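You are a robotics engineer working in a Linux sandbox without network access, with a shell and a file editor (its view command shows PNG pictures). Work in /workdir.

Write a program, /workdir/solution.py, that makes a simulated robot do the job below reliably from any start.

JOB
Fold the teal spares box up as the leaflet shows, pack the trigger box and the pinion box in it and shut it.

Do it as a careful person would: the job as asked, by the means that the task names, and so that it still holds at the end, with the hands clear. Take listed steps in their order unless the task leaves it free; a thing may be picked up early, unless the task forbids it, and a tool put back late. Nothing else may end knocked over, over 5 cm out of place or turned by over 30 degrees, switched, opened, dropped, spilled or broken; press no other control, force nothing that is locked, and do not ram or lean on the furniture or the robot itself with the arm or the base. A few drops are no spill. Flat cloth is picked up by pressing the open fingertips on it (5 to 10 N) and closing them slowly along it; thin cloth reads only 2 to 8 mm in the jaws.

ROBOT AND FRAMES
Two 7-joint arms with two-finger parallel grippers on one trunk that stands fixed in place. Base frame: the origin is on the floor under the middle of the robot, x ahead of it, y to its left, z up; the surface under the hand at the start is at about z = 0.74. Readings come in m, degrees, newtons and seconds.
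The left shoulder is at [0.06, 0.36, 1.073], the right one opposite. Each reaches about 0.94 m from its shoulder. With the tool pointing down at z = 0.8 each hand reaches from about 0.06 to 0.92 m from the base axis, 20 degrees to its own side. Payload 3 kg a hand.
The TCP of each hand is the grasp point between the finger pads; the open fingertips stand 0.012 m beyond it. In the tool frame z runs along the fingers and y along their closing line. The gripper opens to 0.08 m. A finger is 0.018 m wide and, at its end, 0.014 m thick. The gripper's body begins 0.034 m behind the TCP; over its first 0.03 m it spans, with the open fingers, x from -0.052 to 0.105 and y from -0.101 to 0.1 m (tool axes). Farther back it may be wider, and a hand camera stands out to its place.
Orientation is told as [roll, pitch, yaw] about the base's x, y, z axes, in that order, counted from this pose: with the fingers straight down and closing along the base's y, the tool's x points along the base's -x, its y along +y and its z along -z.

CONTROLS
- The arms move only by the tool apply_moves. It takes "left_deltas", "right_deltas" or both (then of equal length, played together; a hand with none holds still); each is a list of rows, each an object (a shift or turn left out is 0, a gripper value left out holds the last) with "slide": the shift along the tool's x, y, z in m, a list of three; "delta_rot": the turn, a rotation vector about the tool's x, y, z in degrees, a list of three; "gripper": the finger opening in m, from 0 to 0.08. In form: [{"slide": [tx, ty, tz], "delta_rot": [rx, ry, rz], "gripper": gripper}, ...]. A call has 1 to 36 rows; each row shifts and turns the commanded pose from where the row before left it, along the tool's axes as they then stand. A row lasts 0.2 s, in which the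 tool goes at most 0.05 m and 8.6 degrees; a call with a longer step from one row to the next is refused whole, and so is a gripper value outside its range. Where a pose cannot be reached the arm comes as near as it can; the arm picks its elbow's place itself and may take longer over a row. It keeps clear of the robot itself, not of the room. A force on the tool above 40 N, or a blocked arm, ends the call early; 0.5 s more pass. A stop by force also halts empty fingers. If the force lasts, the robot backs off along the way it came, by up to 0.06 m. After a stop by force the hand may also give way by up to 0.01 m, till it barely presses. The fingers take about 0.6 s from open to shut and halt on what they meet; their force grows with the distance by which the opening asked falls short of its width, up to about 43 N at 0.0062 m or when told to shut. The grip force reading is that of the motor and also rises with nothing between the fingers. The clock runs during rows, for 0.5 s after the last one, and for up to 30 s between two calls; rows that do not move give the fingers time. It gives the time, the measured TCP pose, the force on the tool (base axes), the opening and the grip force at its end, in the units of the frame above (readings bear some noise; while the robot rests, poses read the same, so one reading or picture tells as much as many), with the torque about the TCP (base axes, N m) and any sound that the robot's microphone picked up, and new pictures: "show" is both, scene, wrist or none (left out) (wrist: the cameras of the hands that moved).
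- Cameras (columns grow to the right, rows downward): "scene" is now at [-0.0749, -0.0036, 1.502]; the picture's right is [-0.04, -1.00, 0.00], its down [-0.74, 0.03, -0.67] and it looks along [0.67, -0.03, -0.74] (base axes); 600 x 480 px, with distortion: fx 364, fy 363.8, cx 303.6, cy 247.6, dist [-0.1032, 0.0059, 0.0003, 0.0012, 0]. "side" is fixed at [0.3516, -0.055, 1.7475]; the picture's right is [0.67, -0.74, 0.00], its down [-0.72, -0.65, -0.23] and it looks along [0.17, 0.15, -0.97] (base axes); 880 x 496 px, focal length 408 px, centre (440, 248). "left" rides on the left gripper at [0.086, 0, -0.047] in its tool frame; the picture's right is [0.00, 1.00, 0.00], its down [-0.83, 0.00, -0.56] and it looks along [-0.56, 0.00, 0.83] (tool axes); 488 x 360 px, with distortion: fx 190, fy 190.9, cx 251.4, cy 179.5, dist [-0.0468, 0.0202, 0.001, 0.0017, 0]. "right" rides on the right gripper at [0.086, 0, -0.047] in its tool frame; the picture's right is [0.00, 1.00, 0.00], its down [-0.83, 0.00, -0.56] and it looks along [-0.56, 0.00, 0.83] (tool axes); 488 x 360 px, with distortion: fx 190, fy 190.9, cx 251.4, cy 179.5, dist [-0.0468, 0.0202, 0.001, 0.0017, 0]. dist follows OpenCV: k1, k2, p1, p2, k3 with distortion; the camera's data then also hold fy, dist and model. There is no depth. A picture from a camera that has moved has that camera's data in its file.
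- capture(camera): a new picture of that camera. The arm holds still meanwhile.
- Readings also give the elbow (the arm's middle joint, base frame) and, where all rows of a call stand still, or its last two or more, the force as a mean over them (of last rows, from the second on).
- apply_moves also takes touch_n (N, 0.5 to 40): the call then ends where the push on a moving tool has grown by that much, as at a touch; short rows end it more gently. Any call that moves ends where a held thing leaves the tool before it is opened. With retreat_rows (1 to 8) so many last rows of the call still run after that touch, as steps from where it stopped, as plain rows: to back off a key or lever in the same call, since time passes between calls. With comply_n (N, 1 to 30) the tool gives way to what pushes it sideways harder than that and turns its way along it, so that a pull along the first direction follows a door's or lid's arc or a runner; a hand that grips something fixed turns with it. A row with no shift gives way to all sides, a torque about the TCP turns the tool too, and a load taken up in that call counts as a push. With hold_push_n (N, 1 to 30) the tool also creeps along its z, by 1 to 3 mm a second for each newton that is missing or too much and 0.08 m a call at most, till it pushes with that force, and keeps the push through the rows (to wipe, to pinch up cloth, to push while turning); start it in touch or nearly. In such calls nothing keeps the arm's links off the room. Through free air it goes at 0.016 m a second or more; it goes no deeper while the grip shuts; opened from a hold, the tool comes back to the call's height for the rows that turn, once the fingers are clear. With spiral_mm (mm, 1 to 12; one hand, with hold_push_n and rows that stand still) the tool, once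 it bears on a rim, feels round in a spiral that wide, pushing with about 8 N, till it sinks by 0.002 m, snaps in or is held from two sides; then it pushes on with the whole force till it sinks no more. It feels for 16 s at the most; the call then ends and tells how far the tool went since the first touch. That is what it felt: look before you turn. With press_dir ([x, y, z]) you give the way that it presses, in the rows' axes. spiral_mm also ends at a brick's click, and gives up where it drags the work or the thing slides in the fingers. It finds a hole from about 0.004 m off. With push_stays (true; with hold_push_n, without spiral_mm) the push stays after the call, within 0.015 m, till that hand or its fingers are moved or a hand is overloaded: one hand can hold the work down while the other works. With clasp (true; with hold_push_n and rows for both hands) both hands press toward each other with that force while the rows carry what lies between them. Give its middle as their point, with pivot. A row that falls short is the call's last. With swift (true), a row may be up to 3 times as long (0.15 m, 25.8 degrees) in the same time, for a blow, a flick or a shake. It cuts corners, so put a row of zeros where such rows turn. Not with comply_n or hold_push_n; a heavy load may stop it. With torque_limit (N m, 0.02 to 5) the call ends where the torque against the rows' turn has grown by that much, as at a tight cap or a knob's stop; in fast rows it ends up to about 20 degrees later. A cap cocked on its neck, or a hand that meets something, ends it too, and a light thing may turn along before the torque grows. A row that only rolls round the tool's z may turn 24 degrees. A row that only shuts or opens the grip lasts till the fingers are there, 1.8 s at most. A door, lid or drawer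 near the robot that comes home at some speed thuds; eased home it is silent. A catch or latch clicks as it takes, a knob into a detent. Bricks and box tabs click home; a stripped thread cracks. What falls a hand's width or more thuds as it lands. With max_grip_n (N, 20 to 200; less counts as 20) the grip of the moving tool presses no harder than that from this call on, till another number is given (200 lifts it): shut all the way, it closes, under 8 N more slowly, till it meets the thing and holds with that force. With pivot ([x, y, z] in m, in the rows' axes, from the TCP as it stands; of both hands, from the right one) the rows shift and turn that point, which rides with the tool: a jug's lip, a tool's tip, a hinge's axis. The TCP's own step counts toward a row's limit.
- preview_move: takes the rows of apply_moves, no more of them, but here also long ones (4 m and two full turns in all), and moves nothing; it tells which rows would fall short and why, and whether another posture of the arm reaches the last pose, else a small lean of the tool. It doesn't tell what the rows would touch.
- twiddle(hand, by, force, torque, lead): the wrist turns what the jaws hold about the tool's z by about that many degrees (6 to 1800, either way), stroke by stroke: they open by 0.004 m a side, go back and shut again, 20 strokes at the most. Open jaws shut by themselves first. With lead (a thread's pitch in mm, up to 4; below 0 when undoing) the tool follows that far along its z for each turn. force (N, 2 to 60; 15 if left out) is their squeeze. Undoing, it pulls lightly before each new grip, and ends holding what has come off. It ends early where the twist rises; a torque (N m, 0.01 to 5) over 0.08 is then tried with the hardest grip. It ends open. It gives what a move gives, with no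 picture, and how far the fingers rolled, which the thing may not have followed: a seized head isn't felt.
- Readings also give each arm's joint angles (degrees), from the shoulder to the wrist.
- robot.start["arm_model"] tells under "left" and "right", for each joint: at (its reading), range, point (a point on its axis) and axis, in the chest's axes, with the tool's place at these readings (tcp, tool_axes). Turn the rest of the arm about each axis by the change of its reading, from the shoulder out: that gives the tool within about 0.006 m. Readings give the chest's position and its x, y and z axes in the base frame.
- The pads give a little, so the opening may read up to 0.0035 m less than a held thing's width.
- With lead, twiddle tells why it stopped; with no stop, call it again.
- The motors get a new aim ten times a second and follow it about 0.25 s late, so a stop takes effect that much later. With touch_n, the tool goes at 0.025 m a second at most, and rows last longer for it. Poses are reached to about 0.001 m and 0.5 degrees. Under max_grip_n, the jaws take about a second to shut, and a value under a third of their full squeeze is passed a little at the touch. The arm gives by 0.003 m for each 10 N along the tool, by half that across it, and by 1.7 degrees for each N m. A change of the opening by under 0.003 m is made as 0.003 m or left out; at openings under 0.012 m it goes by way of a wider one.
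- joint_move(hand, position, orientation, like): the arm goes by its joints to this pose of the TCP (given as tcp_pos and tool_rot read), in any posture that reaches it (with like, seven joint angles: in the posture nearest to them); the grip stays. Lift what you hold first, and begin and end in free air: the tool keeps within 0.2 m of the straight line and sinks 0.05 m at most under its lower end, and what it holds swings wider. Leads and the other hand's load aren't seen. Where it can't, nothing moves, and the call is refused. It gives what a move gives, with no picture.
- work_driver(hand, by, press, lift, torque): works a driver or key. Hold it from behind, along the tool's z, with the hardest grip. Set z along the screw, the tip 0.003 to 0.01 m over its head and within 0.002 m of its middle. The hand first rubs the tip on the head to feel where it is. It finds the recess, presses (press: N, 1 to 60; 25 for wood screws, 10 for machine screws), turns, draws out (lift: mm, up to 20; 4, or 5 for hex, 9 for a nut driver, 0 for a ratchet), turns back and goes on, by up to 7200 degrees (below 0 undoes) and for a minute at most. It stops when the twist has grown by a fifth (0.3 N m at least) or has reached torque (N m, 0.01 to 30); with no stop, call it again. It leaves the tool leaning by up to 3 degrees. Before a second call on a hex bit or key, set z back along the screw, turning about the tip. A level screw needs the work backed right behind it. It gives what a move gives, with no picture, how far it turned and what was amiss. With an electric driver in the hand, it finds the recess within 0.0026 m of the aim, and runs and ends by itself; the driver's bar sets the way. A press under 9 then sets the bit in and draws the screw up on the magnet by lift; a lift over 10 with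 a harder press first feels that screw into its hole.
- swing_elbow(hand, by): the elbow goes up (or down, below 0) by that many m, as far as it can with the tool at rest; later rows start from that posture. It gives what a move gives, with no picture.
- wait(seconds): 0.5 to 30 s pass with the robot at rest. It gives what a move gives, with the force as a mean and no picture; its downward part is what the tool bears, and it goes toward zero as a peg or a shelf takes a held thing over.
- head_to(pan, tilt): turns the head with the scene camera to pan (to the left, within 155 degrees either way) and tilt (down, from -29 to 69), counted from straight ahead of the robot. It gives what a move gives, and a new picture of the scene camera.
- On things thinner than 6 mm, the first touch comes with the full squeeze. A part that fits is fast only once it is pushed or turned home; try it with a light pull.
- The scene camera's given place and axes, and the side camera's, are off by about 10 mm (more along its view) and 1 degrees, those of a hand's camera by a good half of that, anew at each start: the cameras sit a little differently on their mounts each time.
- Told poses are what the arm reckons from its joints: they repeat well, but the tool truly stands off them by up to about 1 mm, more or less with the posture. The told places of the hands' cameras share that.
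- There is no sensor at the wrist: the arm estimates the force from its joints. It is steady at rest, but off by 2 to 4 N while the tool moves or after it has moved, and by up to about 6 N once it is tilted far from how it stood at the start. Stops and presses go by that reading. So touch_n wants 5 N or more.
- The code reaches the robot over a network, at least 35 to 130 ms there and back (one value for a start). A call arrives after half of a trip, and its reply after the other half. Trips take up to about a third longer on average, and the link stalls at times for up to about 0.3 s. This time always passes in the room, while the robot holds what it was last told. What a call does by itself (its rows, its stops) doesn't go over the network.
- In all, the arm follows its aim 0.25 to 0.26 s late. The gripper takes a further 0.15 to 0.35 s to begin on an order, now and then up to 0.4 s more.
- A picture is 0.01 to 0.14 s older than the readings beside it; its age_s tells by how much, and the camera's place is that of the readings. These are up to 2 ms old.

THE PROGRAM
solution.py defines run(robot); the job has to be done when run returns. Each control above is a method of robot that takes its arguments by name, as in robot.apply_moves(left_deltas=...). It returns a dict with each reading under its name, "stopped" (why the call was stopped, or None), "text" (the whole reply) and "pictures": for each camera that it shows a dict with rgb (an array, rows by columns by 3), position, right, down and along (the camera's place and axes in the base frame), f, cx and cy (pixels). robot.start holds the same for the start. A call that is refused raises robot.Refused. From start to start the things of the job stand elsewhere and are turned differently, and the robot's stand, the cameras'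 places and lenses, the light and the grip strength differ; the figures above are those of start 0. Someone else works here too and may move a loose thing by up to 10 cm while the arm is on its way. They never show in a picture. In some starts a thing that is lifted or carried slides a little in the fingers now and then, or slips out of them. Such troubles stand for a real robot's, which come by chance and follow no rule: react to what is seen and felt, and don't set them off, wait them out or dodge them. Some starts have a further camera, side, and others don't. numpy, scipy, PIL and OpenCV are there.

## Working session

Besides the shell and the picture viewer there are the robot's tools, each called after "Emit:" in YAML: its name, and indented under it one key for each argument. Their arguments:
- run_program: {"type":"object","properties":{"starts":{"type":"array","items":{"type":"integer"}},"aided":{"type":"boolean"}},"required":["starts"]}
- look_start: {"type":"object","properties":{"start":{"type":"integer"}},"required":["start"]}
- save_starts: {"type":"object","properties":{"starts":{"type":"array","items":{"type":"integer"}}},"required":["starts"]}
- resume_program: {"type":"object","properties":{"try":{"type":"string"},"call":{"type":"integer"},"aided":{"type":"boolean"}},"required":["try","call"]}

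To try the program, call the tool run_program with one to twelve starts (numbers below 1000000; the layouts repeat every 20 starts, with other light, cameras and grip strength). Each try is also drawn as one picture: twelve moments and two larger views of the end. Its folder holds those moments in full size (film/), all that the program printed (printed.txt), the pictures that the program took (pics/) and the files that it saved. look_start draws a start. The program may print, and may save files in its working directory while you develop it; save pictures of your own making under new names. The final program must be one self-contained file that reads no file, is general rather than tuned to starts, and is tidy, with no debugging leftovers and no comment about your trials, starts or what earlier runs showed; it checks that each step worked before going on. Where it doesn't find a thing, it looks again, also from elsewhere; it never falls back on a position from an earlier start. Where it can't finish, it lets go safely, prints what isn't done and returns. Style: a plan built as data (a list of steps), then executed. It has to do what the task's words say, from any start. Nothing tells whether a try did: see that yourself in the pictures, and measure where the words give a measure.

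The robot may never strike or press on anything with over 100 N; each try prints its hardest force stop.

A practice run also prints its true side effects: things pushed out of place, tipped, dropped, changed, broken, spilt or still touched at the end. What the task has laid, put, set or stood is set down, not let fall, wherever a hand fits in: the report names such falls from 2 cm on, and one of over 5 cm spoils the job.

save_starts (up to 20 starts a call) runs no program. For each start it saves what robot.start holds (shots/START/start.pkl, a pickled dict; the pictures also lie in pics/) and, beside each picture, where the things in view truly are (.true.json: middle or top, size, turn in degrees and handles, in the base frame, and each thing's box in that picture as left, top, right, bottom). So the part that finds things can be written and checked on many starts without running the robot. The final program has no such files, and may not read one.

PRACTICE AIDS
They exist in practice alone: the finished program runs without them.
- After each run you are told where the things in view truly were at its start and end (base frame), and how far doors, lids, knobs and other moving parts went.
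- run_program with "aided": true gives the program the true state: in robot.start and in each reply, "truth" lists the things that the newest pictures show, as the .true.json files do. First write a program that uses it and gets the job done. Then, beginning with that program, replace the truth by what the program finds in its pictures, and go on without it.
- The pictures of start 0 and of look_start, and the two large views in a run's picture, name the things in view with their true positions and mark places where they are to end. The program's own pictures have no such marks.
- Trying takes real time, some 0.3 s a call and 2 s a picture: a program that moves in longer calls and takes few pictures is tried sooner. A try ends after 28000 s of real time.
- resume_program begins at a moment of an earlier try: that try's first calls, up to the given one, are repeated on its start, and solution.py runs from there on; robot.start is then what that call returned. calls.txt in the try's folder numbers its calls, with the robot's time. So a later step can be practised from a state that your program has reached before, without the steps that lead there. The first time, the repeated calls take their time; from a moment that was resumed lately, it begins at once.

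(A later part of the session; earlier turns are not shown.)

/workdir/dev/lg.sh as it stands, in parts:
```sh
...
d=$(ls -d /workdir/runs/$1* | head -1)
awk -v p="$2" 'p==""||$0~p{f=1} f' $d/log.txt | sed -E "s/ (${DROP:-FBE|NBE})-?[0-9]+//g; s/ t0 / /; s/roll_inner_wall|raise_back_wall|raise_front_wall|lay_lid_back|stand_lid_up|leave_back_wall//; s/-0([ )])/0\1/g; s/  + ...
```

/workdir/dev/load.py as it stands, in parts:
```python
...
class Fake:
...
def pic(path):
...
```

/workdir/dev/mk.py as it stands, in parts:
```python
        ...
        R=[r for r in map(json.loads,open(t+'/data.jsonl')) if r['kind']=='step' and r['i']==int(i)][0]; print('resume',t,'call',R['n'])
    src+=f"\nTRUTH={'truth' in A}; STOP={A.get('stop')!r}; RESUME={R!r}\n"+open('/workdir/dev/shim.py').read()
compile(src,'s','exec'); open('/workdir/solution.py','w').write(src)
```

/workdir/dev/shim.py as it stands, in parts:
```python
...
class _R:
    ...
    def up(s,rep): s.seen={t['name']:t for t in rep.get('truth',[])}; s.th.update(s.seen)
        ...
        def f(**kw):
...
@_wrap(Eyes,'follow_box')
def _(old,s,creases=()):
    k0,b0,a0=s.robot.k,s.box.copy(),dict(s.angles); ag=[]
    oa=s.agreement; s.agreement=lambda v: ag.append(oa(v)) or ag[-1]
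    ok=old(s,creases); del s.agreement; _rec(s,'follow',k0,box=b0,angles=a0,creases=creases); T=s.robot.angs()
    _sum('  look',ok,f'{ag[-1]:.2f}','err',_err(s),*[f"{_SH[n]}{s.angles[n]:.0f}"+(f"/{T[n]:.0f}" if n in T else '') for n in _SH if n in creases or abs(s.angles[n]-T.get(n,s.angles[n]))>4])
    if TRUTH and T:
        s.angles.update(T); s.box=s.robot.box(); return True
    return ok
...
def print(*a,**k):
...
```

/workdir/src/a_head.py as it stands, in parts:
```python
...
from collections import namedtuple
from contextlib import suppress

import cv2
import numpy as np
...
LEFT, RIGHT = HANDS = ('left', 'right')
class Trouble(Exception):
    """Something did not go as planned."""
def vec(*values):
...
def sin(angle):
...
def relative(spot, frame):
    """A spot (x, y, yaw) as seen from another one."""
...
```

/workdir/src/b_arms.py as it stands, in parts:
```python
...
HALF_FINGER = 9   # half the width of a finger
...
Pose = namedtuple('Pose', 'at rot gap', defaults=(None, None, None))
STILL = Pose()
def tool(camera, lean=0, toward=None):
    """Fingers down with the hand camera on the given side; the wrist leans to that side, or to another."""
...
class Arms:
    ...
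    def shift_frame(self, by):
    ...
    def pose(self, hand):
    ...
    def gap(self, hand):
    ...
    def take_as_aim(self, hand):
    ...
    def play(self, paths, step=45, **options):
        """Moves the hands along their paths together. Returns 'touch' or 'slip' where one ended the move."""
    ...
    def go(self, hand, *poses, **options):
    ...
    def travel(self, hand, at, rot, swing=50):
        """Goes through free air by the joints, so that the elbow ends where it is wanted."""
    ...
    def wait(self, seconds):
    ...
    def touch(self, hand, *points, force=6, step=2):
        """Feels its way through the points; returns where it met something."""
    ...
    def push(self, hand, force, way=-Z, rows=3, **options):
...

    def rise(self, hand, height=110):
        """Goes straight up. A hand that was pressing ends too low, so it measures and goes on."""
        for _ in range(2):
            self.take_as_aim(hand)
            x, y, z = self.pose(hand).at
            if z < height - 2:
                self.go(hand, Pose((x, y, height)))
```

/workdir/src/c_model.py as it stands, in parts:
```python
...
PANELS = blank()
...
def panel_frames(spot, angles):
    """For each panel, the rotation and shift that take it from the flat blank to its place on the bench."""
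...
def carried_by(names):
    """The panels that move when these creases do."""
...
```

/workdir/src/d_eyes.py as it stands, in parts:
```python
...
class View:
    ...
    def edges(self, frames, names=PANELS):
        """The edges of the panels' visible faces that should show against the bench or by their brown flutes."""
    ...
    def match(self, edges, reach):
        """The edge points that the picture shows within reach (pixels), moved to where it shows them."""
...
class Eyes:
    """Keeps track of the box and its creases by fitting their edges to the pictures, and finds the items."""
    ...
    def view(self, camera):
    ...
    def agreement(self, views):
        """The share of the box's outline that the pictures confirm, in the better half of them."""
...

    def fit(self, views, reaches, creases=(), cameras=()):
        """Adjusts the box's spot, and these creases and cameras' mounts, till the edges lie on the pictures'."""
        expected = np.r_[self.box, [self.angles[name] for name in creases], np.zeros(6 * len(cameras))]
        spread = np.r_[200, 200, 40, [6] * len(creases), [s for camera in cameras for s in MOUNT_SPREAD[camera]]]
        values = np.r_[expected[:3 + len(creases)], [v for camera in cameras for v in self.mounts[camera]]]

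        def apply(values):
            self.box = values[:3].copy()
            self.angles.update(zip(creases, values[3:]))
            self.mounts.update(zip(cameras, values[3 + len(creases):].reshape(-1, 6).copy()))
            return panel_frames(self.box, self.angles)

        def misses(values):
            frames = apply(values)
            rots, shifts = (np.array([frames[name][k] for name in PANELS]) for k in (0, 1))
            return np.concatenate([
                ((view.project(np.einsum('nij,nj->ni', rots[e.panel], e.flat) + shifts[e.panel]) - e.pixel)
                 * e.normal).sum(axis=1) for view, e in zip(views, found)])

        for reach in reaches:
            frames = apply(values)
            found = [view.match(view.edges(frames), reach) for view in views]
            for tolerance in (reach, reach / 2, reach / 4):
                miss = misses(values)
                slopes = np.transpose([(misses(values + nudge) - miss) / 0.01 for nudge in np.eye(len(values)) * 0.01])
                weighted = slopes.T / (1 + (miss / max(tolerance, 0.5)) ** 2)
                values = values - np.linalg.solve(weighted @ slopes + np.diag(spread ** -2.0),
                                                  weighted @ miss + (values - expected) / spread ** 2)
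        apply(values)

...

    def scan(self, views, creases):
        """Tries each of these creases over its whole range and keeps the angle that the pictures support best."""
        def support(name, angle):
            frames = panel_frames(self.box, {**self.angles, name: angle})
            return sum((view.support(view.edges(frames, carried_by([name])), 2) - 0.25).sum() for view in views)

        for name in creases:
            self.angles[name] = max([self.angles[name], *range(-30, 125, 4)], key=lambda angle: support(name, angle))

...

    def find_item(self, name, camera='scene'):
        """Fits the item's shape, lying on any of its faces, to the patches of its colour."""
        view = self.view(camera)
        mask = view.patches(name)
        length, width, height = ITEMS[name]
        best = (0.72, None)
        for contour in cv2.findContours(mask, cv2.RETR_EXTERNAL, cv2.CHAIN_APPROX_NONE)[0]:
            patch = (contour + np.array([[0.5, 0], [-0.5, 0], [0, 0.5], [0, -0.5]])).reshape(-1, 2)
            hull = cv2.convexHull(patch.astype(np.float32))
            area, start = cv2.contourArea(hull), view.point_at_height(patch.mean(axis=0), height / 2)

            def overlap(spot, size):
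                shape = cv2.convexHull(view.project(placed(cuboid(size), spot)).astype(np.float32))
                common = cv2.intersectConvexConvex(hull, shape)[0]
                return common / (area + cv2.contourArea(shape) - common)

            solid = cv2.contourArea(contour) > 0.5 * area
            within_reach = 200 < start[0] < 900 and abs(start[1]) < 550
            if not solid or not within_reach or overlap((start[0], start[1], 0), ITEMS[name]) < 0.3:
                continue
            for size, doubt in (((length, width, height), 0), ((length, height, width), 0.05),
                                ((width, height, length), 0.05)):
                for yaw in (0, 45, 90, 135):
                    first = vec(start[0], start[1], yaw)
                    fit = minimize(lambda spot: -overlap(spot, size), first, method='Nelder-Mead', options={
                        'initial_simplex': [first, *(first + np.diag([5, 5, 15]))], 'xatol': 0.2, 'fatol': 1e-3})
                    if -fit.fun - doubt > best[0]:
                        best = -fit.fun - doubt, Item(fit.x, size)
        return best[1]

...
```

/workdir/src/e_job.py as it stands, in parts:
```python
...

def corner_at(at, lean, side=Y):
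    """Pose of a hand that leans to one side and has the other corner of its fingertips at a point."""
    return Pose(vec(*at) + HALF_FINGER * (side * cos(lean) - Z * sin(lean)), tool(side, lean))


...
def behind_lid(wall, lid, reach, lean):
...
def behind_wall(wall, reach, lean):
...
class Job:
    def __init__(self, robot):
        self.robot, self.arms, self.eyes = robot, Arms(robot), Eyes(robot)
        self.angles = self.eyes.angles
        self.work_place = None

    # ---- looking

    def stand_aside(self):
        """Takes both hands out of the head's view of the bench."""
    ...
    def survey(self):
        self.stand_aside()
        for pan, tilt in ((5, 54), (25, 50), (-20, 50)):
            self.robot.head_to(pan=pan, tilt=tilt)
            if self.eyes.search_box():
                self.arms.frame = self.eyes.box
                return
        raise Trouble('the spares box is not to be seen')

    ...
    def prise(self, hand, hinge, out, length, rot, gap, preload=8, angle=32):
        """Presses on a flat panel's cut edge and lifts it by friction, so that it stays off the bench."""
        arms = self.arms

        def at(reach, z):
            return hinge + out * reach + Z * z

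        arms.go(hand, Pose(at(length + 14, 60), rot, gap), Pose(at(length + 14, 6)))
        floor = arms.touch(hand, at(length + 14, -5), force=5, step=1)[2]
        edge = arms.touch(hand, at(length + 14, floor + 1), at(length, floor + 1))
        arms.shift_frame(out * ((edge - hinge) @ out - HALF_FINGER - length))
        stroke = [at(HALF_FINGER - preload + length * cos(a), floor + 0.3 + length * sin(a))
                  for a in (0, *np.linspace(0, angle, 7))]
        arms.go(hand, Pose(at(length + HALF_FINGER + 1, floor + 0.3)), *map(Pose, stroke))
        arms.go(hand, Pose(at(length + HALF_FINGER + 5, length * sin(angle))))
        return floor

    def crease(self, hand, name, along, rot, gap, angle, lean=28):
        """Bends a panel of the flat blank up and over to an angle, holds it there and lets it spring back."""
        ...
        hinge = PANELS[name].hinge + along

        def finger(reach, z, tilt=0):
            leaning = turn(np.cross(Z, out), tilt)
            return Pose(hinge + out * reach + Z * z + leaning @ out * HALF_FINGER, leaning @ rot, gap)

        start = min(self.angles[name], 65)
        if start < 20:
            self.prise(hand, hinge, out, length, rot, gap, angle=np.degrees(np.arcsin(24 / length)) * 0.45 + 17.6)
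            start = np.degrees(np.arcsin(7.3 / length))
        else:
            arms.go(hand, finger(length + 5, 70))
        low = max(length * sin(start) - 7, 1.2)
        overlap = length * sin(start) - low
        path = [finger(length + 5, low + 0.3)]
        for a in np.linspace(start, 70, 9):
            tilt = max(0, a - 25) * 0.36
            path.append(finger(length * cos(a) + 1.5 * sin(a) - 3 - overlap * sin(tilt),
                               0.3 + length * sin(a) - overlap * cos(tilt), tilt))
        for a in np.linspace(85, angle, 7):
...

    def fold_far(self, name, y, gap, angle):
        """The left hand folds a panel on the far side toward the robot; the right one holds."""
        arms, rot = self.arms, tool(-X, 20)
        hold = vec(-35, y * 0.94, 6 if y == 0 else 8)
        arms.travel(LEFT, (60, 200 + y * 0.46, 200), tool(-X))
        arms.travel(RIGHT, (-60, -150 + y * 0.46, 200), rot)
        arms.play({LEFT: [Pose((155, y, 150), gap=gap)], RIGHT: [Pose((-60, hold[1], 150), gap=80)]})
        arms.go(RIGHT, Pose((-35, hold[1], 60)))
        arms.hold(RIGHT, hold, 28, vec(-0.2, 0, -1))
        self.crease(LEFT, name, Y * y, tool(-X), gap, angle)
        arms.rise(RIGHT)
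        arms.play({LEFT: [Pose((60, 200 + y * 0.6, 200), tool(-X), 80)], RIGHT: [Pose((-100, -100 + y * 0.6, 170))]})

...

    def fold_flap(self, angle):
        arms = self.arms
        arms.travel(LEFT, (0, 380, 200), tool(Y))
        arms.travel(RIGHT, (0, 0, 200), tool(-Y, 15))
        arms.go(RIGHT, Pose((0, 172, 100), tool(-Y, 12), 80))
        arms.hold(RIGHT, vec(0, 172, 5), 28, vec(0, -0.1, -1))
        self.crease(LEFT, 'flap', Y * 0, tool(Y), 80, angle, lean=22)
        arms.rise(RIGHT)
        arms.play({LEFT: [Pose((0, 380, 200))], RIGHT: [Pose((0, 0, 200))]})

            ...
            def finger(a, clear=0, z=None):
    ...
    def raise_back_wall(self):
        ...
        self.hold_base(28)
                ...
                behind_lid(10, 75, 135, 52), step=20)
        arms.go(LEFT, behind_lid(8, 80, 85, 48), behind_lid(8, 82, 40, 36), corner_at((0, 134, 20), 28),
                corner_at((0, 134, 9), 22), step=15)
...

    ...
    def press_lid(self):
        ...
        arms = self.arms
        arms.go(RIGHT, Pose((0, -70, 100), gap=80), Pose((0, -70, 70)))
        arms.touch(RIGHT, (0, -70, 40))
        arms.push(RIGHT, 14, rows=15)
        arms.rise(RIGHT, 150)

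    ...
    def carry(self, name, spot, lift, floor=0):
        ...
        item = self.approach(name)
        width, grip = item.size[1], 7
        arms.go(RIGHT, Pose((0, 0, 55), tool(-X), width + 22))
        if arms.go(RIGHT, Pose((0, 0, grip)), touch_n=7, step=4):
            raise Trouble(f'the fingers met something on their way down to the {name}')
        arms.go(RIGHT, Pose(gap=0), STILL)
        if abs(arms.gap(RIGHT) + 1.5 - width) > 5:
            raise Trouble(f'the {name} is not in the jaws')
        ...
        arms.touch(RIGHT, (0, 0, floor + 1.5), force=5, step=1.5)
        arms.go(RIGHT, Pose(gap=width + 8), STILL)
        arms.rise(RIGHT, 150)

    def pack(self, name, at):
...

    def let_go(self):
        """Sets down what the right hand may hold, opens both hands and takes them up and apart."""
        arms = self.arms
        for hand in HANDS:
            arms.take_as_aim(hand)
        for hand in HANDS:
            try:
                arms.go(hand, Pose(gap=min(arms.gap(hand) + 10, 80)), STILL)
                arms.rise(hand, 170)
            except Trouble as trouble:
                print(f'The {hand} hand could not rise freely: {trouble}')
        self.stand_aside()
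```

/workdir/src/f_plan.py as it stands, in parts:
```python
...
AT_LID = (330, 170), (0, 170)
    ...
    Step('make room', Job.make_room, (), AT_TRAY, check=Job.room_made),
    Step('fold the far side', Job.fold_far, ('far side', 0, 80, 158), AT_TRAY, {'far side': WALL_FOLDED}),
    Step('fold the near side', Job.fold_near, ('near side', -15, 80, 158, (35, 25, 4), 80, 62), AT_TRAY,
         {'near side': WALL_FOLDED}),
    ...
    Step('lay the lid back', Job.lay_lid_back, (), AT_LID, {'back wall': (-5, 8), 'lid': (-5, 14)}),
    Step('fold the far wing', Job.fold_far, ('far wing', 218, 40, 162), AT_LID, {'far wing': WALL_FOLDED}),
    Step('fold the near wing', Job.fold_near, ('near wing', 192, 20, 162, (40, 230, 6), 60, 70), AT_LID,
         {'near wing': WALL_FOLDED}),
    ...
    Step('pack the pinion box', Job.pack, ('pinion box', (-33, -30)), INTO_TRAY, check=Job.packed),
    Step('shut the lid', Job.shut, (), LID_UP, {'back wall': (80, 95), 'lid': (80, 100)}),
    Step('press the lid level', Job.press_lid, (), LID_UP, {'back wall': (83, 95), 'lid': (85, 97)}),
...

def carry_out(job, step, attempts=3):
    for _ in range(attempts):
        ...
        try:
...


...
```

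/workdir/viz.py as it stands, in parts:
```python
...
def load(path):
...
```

```bash
cd /workdir; for r in 065 066 067; do echo == $r; grep -A22 "def raise_back_wall" runs/${r}_start8/solution.py | tail -10 | cut -c1-170;  awk '/^## 11/{f=1} /^## 12/{f=0} f' runs/${r}_start8/log.txt | grep -E "raise_back_wall" | sed -E 's/.*raise_back_wall:[0-9]+ //; s/ g80//g; s/ t[0-9]+ .*(BW[0-9]+ LID[0-9]+).*/ \1/; s/-0([ )])/0\1/g; s/r\([^)]*\) F\([^)]*\) //' | grep -E "^l\(-?[0-9] 1[0-4][0-9] [0-3]?[0-9]\)" | cut -c1-58 | head -8; done 2>&1 | head -70; tail -32 runs/051*/solution.py | cut -c1-200
```

```text
== 065
        arms.touch(LEFT, corner_at((0, 120, 7.5), 22).at)
        for sweep in (((8, 22), (8, 22), (16, 22), (26, 23)), ((36, 25), (48, 27), (60, 28)),
                      ((72, 28), (84, 28), (92, 28))):
            arms.go(LEFT, *[behind_wall(a, 40, lean) for a, lean in sweep], step=10)
        arms.wait(2)
        self.leave_back_wall(40)

    def lay_lid_back(self):
        """Lays the lid on the bench, where its wings and flap can be creased against a hold."""
        arms = self.arms
== 066
        arms.touch(LEFT, corner_at((0, 120, 7.5), 22).at)
        for sweep in (((8, 22), (8, 22), (16, 22), (26, 23)), ((36, 25), (48, 27), (60, 28)),
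                      ((72, 28), (84, 28), (92, 28))):
            arms.go(LEFT, *[behind_wall(a, 40, lean) for a, lean in sweep], step=10)
        arms.wait(2)
        self.leave_back_wall(40)

    def lay_lid_back(self):
        """Lays the lid on the bench, where its wings and flap can be creased against a hold."""
        arms = self.arms
l(1 143 5) F(0 1 3)  b(1 0 0) BW7 LID92
l(1 135 4) F(1 1 1)  b(1 0 0) BW9 LID96
l(1 134 3) F(1 0 2)  b(2 -62 0) BW2 LID61
== 067
                corner_at((0, 134, 9), 22), step=15)
        arms.go(LEFT, corner_at((0, 126, 8.5), 22), corner_at((0, 122, 9), 22), corner_at((0, 120.5, 12.5), 22), step=2)
        for sweep in (((26, 23), (36, 25), (48, 27), (60, 28)), ((72, 28), (84, 28), (92, 28))):
            arms.go(LEFT, *[behind_wall(a, 40, lean) for a, lean in sweep], step=5)
        arms.wait(2)
        self.leave_back_wall(40)

    def lay_lid_back(self):
        """Lays the lid on the bench, where its wings and flap can be creased against a hold."""
        arms = self.arms
l(1 144 5) F(-1 1 3)  b(1 -1 0) BW8 LID90
l(2 133 8) F(-1 12 2)  b(1 -1 0) BW15 LID92
l(2 114 33) F(1 12 8)  b(2 -1 0) BW56 LID52
def corner(bw,lid,s,lean=None):
    if lean is None: lean=min(60,140-bw-lid)
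    R=tool(Y,lean); n=V(0,c_(lean),-s_(lean))
    return (lidpt(bw,lid,s,1.5)+n*9,R)
def cpt(y,z,lean):
    return (V(0,y+9*c_(lean),z-9*s_(lean)),tool(Y,lean))
def run(robot):
    d=D(robot); h='left'
    try:
        d.go('right',((0,-120,200),None))
        post(d,'left',(0,340,200),tool(Y)); post(d,'right',(0,-120,200),tool(-Y,20)); d.look(); d.frame()
        d.go('right',((0,-35,90),tool(-Y)))
        d.hold('right',(0,-35,3),tool(-Y),f=30); d.frame()
        lift(d,'left',V(0,127,0),Y,189,tool(Y),80,'LID',pre=5,to=38)
        L=189; R=tool(Y,25)
        d.go(h,((0,127+L+25,90),R,80),((0,127+L+25,6),R),((0,127+L-2,6),R),tag='under')
        d.go(h,*[under(b,l,L,t) for b,l,t in ((3,14,25),(6,22,32),(9,28,45))],corner(10,32,168,55),corner(12,45,160,55),corner(12,60,150,55),corner(10,75,135,52),tag='ramp',step=20)
        d.go(h,corner(8,84,85,48),corner(8,86,40,36),tag='slide',step=15)
        d.go(h,cpt(134,20,28),tag='l28',step=10)
        d.go(h,cpt(134,8,22),tag='l22',step=10)
        d.go(h,cpt(120,7.5,22),touch_n=6,step=2,tag='touch')
        B=lambda b,t,r=40,lo=0: cpt(81.5+r*c_(b)+1.5*s_(b),1.5+r*s_(b)-lo,t)
        d.go(h,B(8,22),B(8,22),tag='pre')
        for b,t in ((16,22),(26,23),(36,25),(48,27),(60,28),(72,28),(84,28),(94,28)):
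            d.go(h,B(b,t),tag=f'b{b}',step=10)
        d.wait(2,[h])
        d.look('side')
        d.go(h,B(70,28),B(50,28),((0,300,45),None),((0,330,200),tool(Y)),((0,330,270),tool(Y)),tag='back')
        d.look()
        up(d,'right')
    except SystemExit: pass
    d.look('side'); d.look()
```

```bash
cd /workdir
cat dev/t1.py | head -40; python3 - <<'E'
def sub(f,a,b):
    s=open(f).read(); assert s.count(a)==1,(f,a,s.count(a)); open(f,'w').write(s.replace(a,b))
def between(f,a,b,new):
    s=open(f).read(); i=s.index(a); j=s.index(b,i); open(f,'w').write(s[:i]+new+s[j:])
B='src/b_arms.py'; J='src/e_job.py'; D='src/d_eyes.py'; P='src/f_plan.py'
between(B,"    def rise(self","\n\n# ---" if False else "                self.go(hand, Pose((x, y, height)))\n",'@@')
sub(B,"@@                self.go(hand, Pose((x, y, height)))\n",'''    def rise(self, hand, height=110):
        """Goes straight up. A hand that was pressing ends too low, so it measures and goes on."""
        for _ in range(4):
            self.take_as_aim(hand)
            x, y, z = self.pose(hand).at
            if z > height - 2:
                return
            with suppress(Trouble):
                self.go(hand, Pose((x, y, height)))
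        raise Trouble(f'the {hand} hand cannot rise freely')
''')
sub(J,'''        arms.go(hand, Pose(at(length + 14, 60), rot, gap), Pose(at(length + 14, 6)))''','''        arms.go(hand, Pose(at(length + 14, 30), rot, gap), Pose(at(length + 14, 6)))''')
sub(J,'''        arms = self.arms

        def at(reach, z):''','''        arms, holder = self.arms, LEFT if hand == RIGHT else RIGHT

        def at(reach, z):''')
sub(J,'''        arms.go(hand, Pose(at(length + HALF_FINGER + 1, floor + 0.3)), *map(Pose, stroke))
        arms.go(hand, Pose(at(length + HALF_FINGER + 5, length * sin(angle))))
''','''        held_at = arms.pose(holder).at
        arms.go(hand, Pose(at(length + HALF_FINGER + 1, floor + 0.3)), *map(Pose, stroke))
        arms.go(hand, Pose(at(length + HALF_FINGER + 5, length * sin(angle))))
        # Where the card has slid, it has taken the holding hand along.
        arms.shift_frame(out * ((arms.pose(holder).at - held_at) @ out))
''')
sub(J,"angle=np.degrees(np.arcsin(24 / length)) * 0.45 + 17.6)","angle=32 if length > 40 else 36)")
sub(J,"arms.go(hand, finger(length + 5, 70))","arms.go(hand, finger(length + 5, 55))")
between(J,"    def fold_far(","    def fold_flap(",'''    def fold_far(self, name, y, gap, angle, hold):
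        """The left hand folds a panel on the far side toward the robot; the right one holds."""
        arms, hold = self.arms, vec(*hold)
        left, right = (60, 200 + y / 2, 200), (-60, -150 + y / 2, 200)
        arms.travel(LEFT, left, tool(-X))
        arms.travel(RIGHT, right, tool(-X, 20))
        arms.play({LEFT: [Pose((155, y, 150), gap=gap)], RIGHT: [Pose((-60, hold[1], 150), gap=80)]})
        arms.go(RIGHT, Pose((hold[0], hold[1], 60)))
        arms.hold(RIGHT, hold, 28, vec(-0.2, 0, -1))
        self.crease(LEFT, name, Y * y, tool(-X), gap, angle)
        arms.rise(RIGHT)
        arms.play({LEFT: [Pose(left, tool(-X), 80)], RIGHT: [Pose((-100, -100 + y / 2, 170))]})

    def fold_near(self, name, y, gap, angle, hold, lean, swing):
        """The right hand folds a panel on the near side away from the robot; the left one holds."""
        arms, hold = self.arms, vec(*hold)
        left, right = (60, 200 + y * 0.7, 200), (-150, -60 + y / 2, 150)
        arms.travel(LEFT, left, tool(X, lean), swing)
        arms.travel(RIGHT, right, tool(-X))
        arms.go(LEFT, Pose((hold[0], hold[1], 110), gap=80), Pose((hold[0], hold[1], 60)))
        arms.hold(LEFT, hold, 28, vec(-0.1, 0, -1))
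        arms.go(RIGHT, Pose((-170, y - 40, 80), gap=gap))
        self.crease(RIGHT, name, Y * y, tool(-X), gap, angle)
        arms.go(RIGHT, Pose(right, gap=80))
        arms.rise(LEFT)
        arms.go(LEFT, Pose(left))

''')
sub(P,"('far side', 0, 80, 158)","('far side', 0, 80, 158, (-35, 0, 6))")
sub(P,"(35, 25, 4), 80, 62)","(35, 25, 4), -2, 62)")
sub(P,"('far wing', 218, 40, 162), AT_LID, ","('far wing', 218, 40, 162, (-35, 205, 8)), AT_LID,\n         ")
sub(P,"('near wing', 192, 20, 162, (40, 230, 6), 60, 70)","('near wing', 188, 0, 162, (44, 240, 6), 4, 70)")
between(J,"        arms.go(LEFT, behind_lid(8, 80, 85, 48)","        arms.wait(2)",'''        # The hand leans as far as its camera allows, so that the lid stays steep and the fingertips bite on it.
        arms.go(LEFT, behind_lid(8, 80, 85, 48), behind_lid(8, 82, 40, 36), corner_at((0, 134, 20), 28),
                corner_at((0, 134, 9.5), 25), step=15)
        arms.go(LEFT, corner_at((0, 126, 9.5), 25), corner_at((0, 122, 10), 25), corner_at((0, 120.5, 13.5), 27), step=2)
        arms.go(LEFT, behind_wall(26, 40, 29), behind_wall(36, 40, 31), step=2)
        for sweep in (((48, 30), (60, 28)), ((72, 28), (84, 28), (92, 28))):
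            arms.go(LEFT, *[behind_wall(a, 40, lean) for a, lean in sweep], step=5)
''')
sub(J,"""        arms.touch(RIGHT, (0, -70, 40))
        arms.push(RIGHT, 14, rows=15)
""","""        arms.touch(RIGHT, (0, -72, 40))
        for force in (12, 20, 26):
            arms.push(RIGHT, force, rows=8)
""")
sub(J,"Pose((0, -70, 100), gap=80), Pose((0, -70, 70)))","Pose((0, -72, 100), gap=80), Pose((0, -72, 70)))")
between(J,"    def let_go(","        self.stand_aside()\n\n\n" if False else "        self.stand_aside()\n",'''    def let_go(self):
        """Sets down what the right hand may carry and takes both hands up and apart."""
        arms = self.arms
        for hand in HANDS:
            arms.take_as_aim(hand)
        if self.carrying:
            with suppress(Trouble):
                x, y, _ = arms.pose(RIGHT).at
                arms.go(RIGHT, Pose((x, y, GRIP_HEIGHT - 3)), touch_n=5, step=3)
            with suppress(Trouble):
                arms.go(RIGHT, Pose(gap=arms.gap(RIGHT) + 10), STILL)
            self.carrying = False
        for hand in HANDS * 2:
            with suppress(Trouble):
                arms.rise(hand, 170)
        with suppress(Trouble):
    ''')
sub(J,"        self.work_place = None\n","        self.work_place = None\n        self.carrying = False\n")
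sub(J,"""        width, grip = item.size[1], 7
""","""        width, grip = item.size[1], GRIP_HEIGHT
""")
sub(J,"""        arms.go(RIGHT, Pose(gap=0), STILL)
        if abs""","""        self.carrying = True
        arms.go(RIGHT, Pose(gap=0), STILL)
        if abs""")
sub(J,"""        arms.go(RIGHT, Pose(gap=width + 8), STILL)
""","""        arms.go(RIGHT, Pose(gap=width + 8), STILL)
        self.carrying = False
""")
sub(J,"def corner_at(","GRIP_HEIGHT = 7    # of the fingertips over an item's bottom, which keeps the palm above the walls\n\n\ndef corner_at(")
sub(J,"""        for _ in range(2):
            self.arms.frame = self.eyes.box
            self.arms.travel(RIGHT, (0, *right), tool(-Y))
            self.arms.travel(LEFT, (0, *left), tool(Y))
            if self.eyes.follow_box(creases):
                self.arms.frame = self.eyes.box
                return
            self.survey()
""","""        for attempt in range(3):
            if attempt == 2:
                self.survey()
            self.arms.frame = self.eyes.box
            self.arms.travel(RIGHT, (0, *right), tool(-Y))
            self.arms.travel(LEFT, (0, *left), tool(Y))
            if self.eyes.follow_box(creases, lost=attempt > 0):
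                self.arms.frame = self.eyes.box
                return
""")
between(D,"    def scan(self","    def find_item(",'''    def choose(self, views, guesses, names):
        """Of several guesses (spot, angles), keeps the one whose panels the pictures support best."""
        def support(guess):
            frames = panel_frames(*guess)
            return sum((view.support(view.edges(frames, names), 2) - 0.25).sum() for view in views)

        self.box, angles = max(guesses, key=support)
        self.angles.update(angles)

    def scan(self, views, creases):
        """Tries these creases together over their whole range."""
        trials = [{}] + [dict(zip(creases, angles)) for angles in product(range(-30, 125, 4), repeat=len(creases))]
        self.choose(views, [(self.box, {**self.angles, **trial}) for trial in trials], carried_by(creases))

    def follow_box(self, creases=(), lost=False):
        """Measures where the box stands and how far these creases are bent; tells whether the result fits."""
        views = [self.view(camera) for camera in self.mounts]
        settled = [name for name in PANELS if name not in carried_by(creases)]
        before = self.box, dict(self.angles)
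        if lost:
            shifts = product(range(-108, 109, 6), range(-108, 109, 6), [0])
            self.choose(views, [(self.box + shift, before[1]) for shift in shifts], settled)
        self.fit(views, (12, 8, 5, 3), names=settled if lost else PANELS)
        if lost and 'lid' in creases:
            self.scan(views, ['back wall', 'lid'])
        for name in creases:
            self.scan(views, [name])
        bent = [name for name in PANELS if self.angles[name] > 1 and name not in ('wall top', 'inner wall')]
        self.fit(views, (5, 3, 2, 2), sorted({*creases, *bent}))
        if self.agreement(views) > 0.55:
            return True
        self.box = before[0]
        self.angles.update(before[1])
        return False

''')
sub(D,"def fit(self, views, reaches, creases=(), cameras=()):","def fit(self, views, reaches, creases=(), cameras=(), names=PANELS):")
sub(D,"view.match(view.edges(frames), reach)","view.match(view.edges(frames, names), reach)")
sub('src/a_head.py',"from contextlib import suppress\n","from contextlib import suppress\nfrom itertools import product\n")
sub(P,"attempts=3","attempts=4")
sub(P,"LID_UP, {'back wall': (80, 95), 'lid': (80, 100)})","LID_UP, {'back wall': (80, 95), 'lid': (80, 100), 'flap': (60, 125)})")
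sub('dev/shim.py',"def _(old,s,creases=()):","def _(old,s,creases=(),lost=False):")
sub('dev/shim.py',"ok=old(s,creases);","ok=old(s,creases,lost);")
E
tail -22 src/e_job.py; python3 dev/mk.py
```

```text
from load import *
import time
ims=[]
for n in range(20):
    st,T=shot(n); e=Eyes(Fake(st['pictures'])); t0=time.time()
    ok=e.search_box(); b=T['teal spares box']
    o=f"{n} {ok} err {np.round(e.box-vec(b['centre'][0]*1000,b['centre'][1]*1000,b['yaw']),0)} ag {e.agreement([e.view('scene')]):.2f} {time.time()-t0:.1f}s"
    for k in ITEMS:
        it=e.find_item(k); t=T[k]
        o+=f" | {k[:3]} "+(f"{np.round(it.spot[:2]-vec(*t['centre'][:2])*1000)} {wrap(it.spot[2]-t['yaw'],180):.0f} {it.size[2]}" if it else 'None')
    c=e.clearance(ITEMS); v=e.view('scene'); top=sample(v.rgb,v.project(GRID)); wp=e.choose_work_place(); o+=f' {wp}'
    top[(c<0)]*=.3; top[np.abs(c)<5]=(255,255,0); cv2.polylines(top,[np.round(v.shadow(placed([(-168,-205,0),(188,-205,0),(188,345,0),(-168,345,0)],wp))).astype(np.int32)],True,(255,0,255)); ims.append(top[::-1,::-1])
    print(o,f'{time.time()-t0:.1f}s')
tile(ims,4,'/workdir/pics/c.png')
        x, y, _ = np.abs(placed(cuboid(item.size), relative(item.spot, self.eyes.box))).max(axis=0)
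        return x < 80 and y < 66 and item.size[2] < 42

    def let_go(self):
        """Sets down what the right hand may carry and takes both hands up and apart."""
        arms = self.arms
        for hand in HANDS:
            arms.take_as_aim(hand)
        if self.carrying:
            with suppress(Trouble):
                x, y, _ = arms.pose(RIGHT).at
                arms.go(RIGHT, Pose((x, y, GRIP_HEIGHT - 3)), touch_n=5, step=3)
            with suppress(Trouble):
                arms.go(RIGHT, Pose(gap=arms.gap(RIGHT) + 10), STILL)
            self.carrying = False
        for hand in HANDS * 2:
            with suppress(Trouble):
                arms.rise(hand, 170)
        with suppress(Trouble):
            self.stand_aside()
```

```bash
cd /workdir; ls runs/069_start2/pics | head -12 | tr '\n' ' '; ls runs/069_start2/pics/*.png | wc -l; cat > dev/t6.py <<'E'
exec(open('dev/load.py').read())
import time
def records(d,kind): return [r for r in map(json.loads,open(d+'/data.jsonl')) if r['kind']==kind]
def eyes_for(d,r):
    fs=sorted(f for f in glob.glob(d+'/pics/*.png')); off=len(fs)-max(x.get('k1',0) for x in map(json.loads,open(d+'/data.jsonl')))
    fs=[f for f in fs if not f.split('/')[-1].startswith('000_')]
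    e=Eyes(Fake({f.split('_')[-1][:-4]:pic(f) for f in fs[r['k0']:r['k1']]})); e.bench=r['bench']; e.mounts.update({c:np.array(m) for c,m in r['mounts'].items()})
    e.box=np.array(r['box']) if r.get('box') else None; e.angles.update(r.get('angles',{})); return e
if __name__=='__main__':
  for d,sel in (('runs/069_start2',[-2]),('runs/068_start17',None),('runs/069_start0',None)):
    R=records(d,'follow')
    for i,r in enumerate(R):
        if sel and i-len(R) not in sel: continue
        if not sel and np.hypot(*(np.array(r['box'])-r['tbox'])[:2])<20: continue
        for lost in (False,True):
            e=eyes_for(d,r); t=time.time(); ok=e.follow_box(r['creases'],lost)
            print(d,i,lost,ok,np.round(relative(e.box,np.array(r['tbox'])),1),{n:(round(e.angles[n]),r['tang'].get(n)) for n in r['creases']},f'{time.time()-t:.1f}s')
E
python3 dev/t6.py
```

```text
000_left.json 000_left.png 000_right.json 000_right.png 000_scene.json 000_scene.png 000_side.json 000_side.png 002_scene.json 002_scene.png 003_scene.json 003_scene.png 76
runs/069_start2 9 False False [-0.3 49.5  0.1] {'back wall': (45, 12.2), 'lid': (43, 46.3)} 1.1s
runs/069_start2 9 True True [0.9 0.7 0.3] {'back wall': (12, 12.2), 'lid': (47, 46.3)} 34.5s
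runs/068_start17 6 False False [35.7 62.6  1.9] {'front wall': (53, 51.1)} 0.6s
runs/068_start17 6 True True [ 1.  -1.7  0.2] {'front wall': (49, 51.1)} 19.8s
runs/069_start0 8 False True [1.4 2.1 0.1] {'back wall': (15, 16.6), 'lid': (48, 45.0)} 1.1s
runs/069_start0 8 True True [1.5 2.3 0.1] {'back wall': (14, 16.6), 'lid': (49, 45.0)} 30.0s
```

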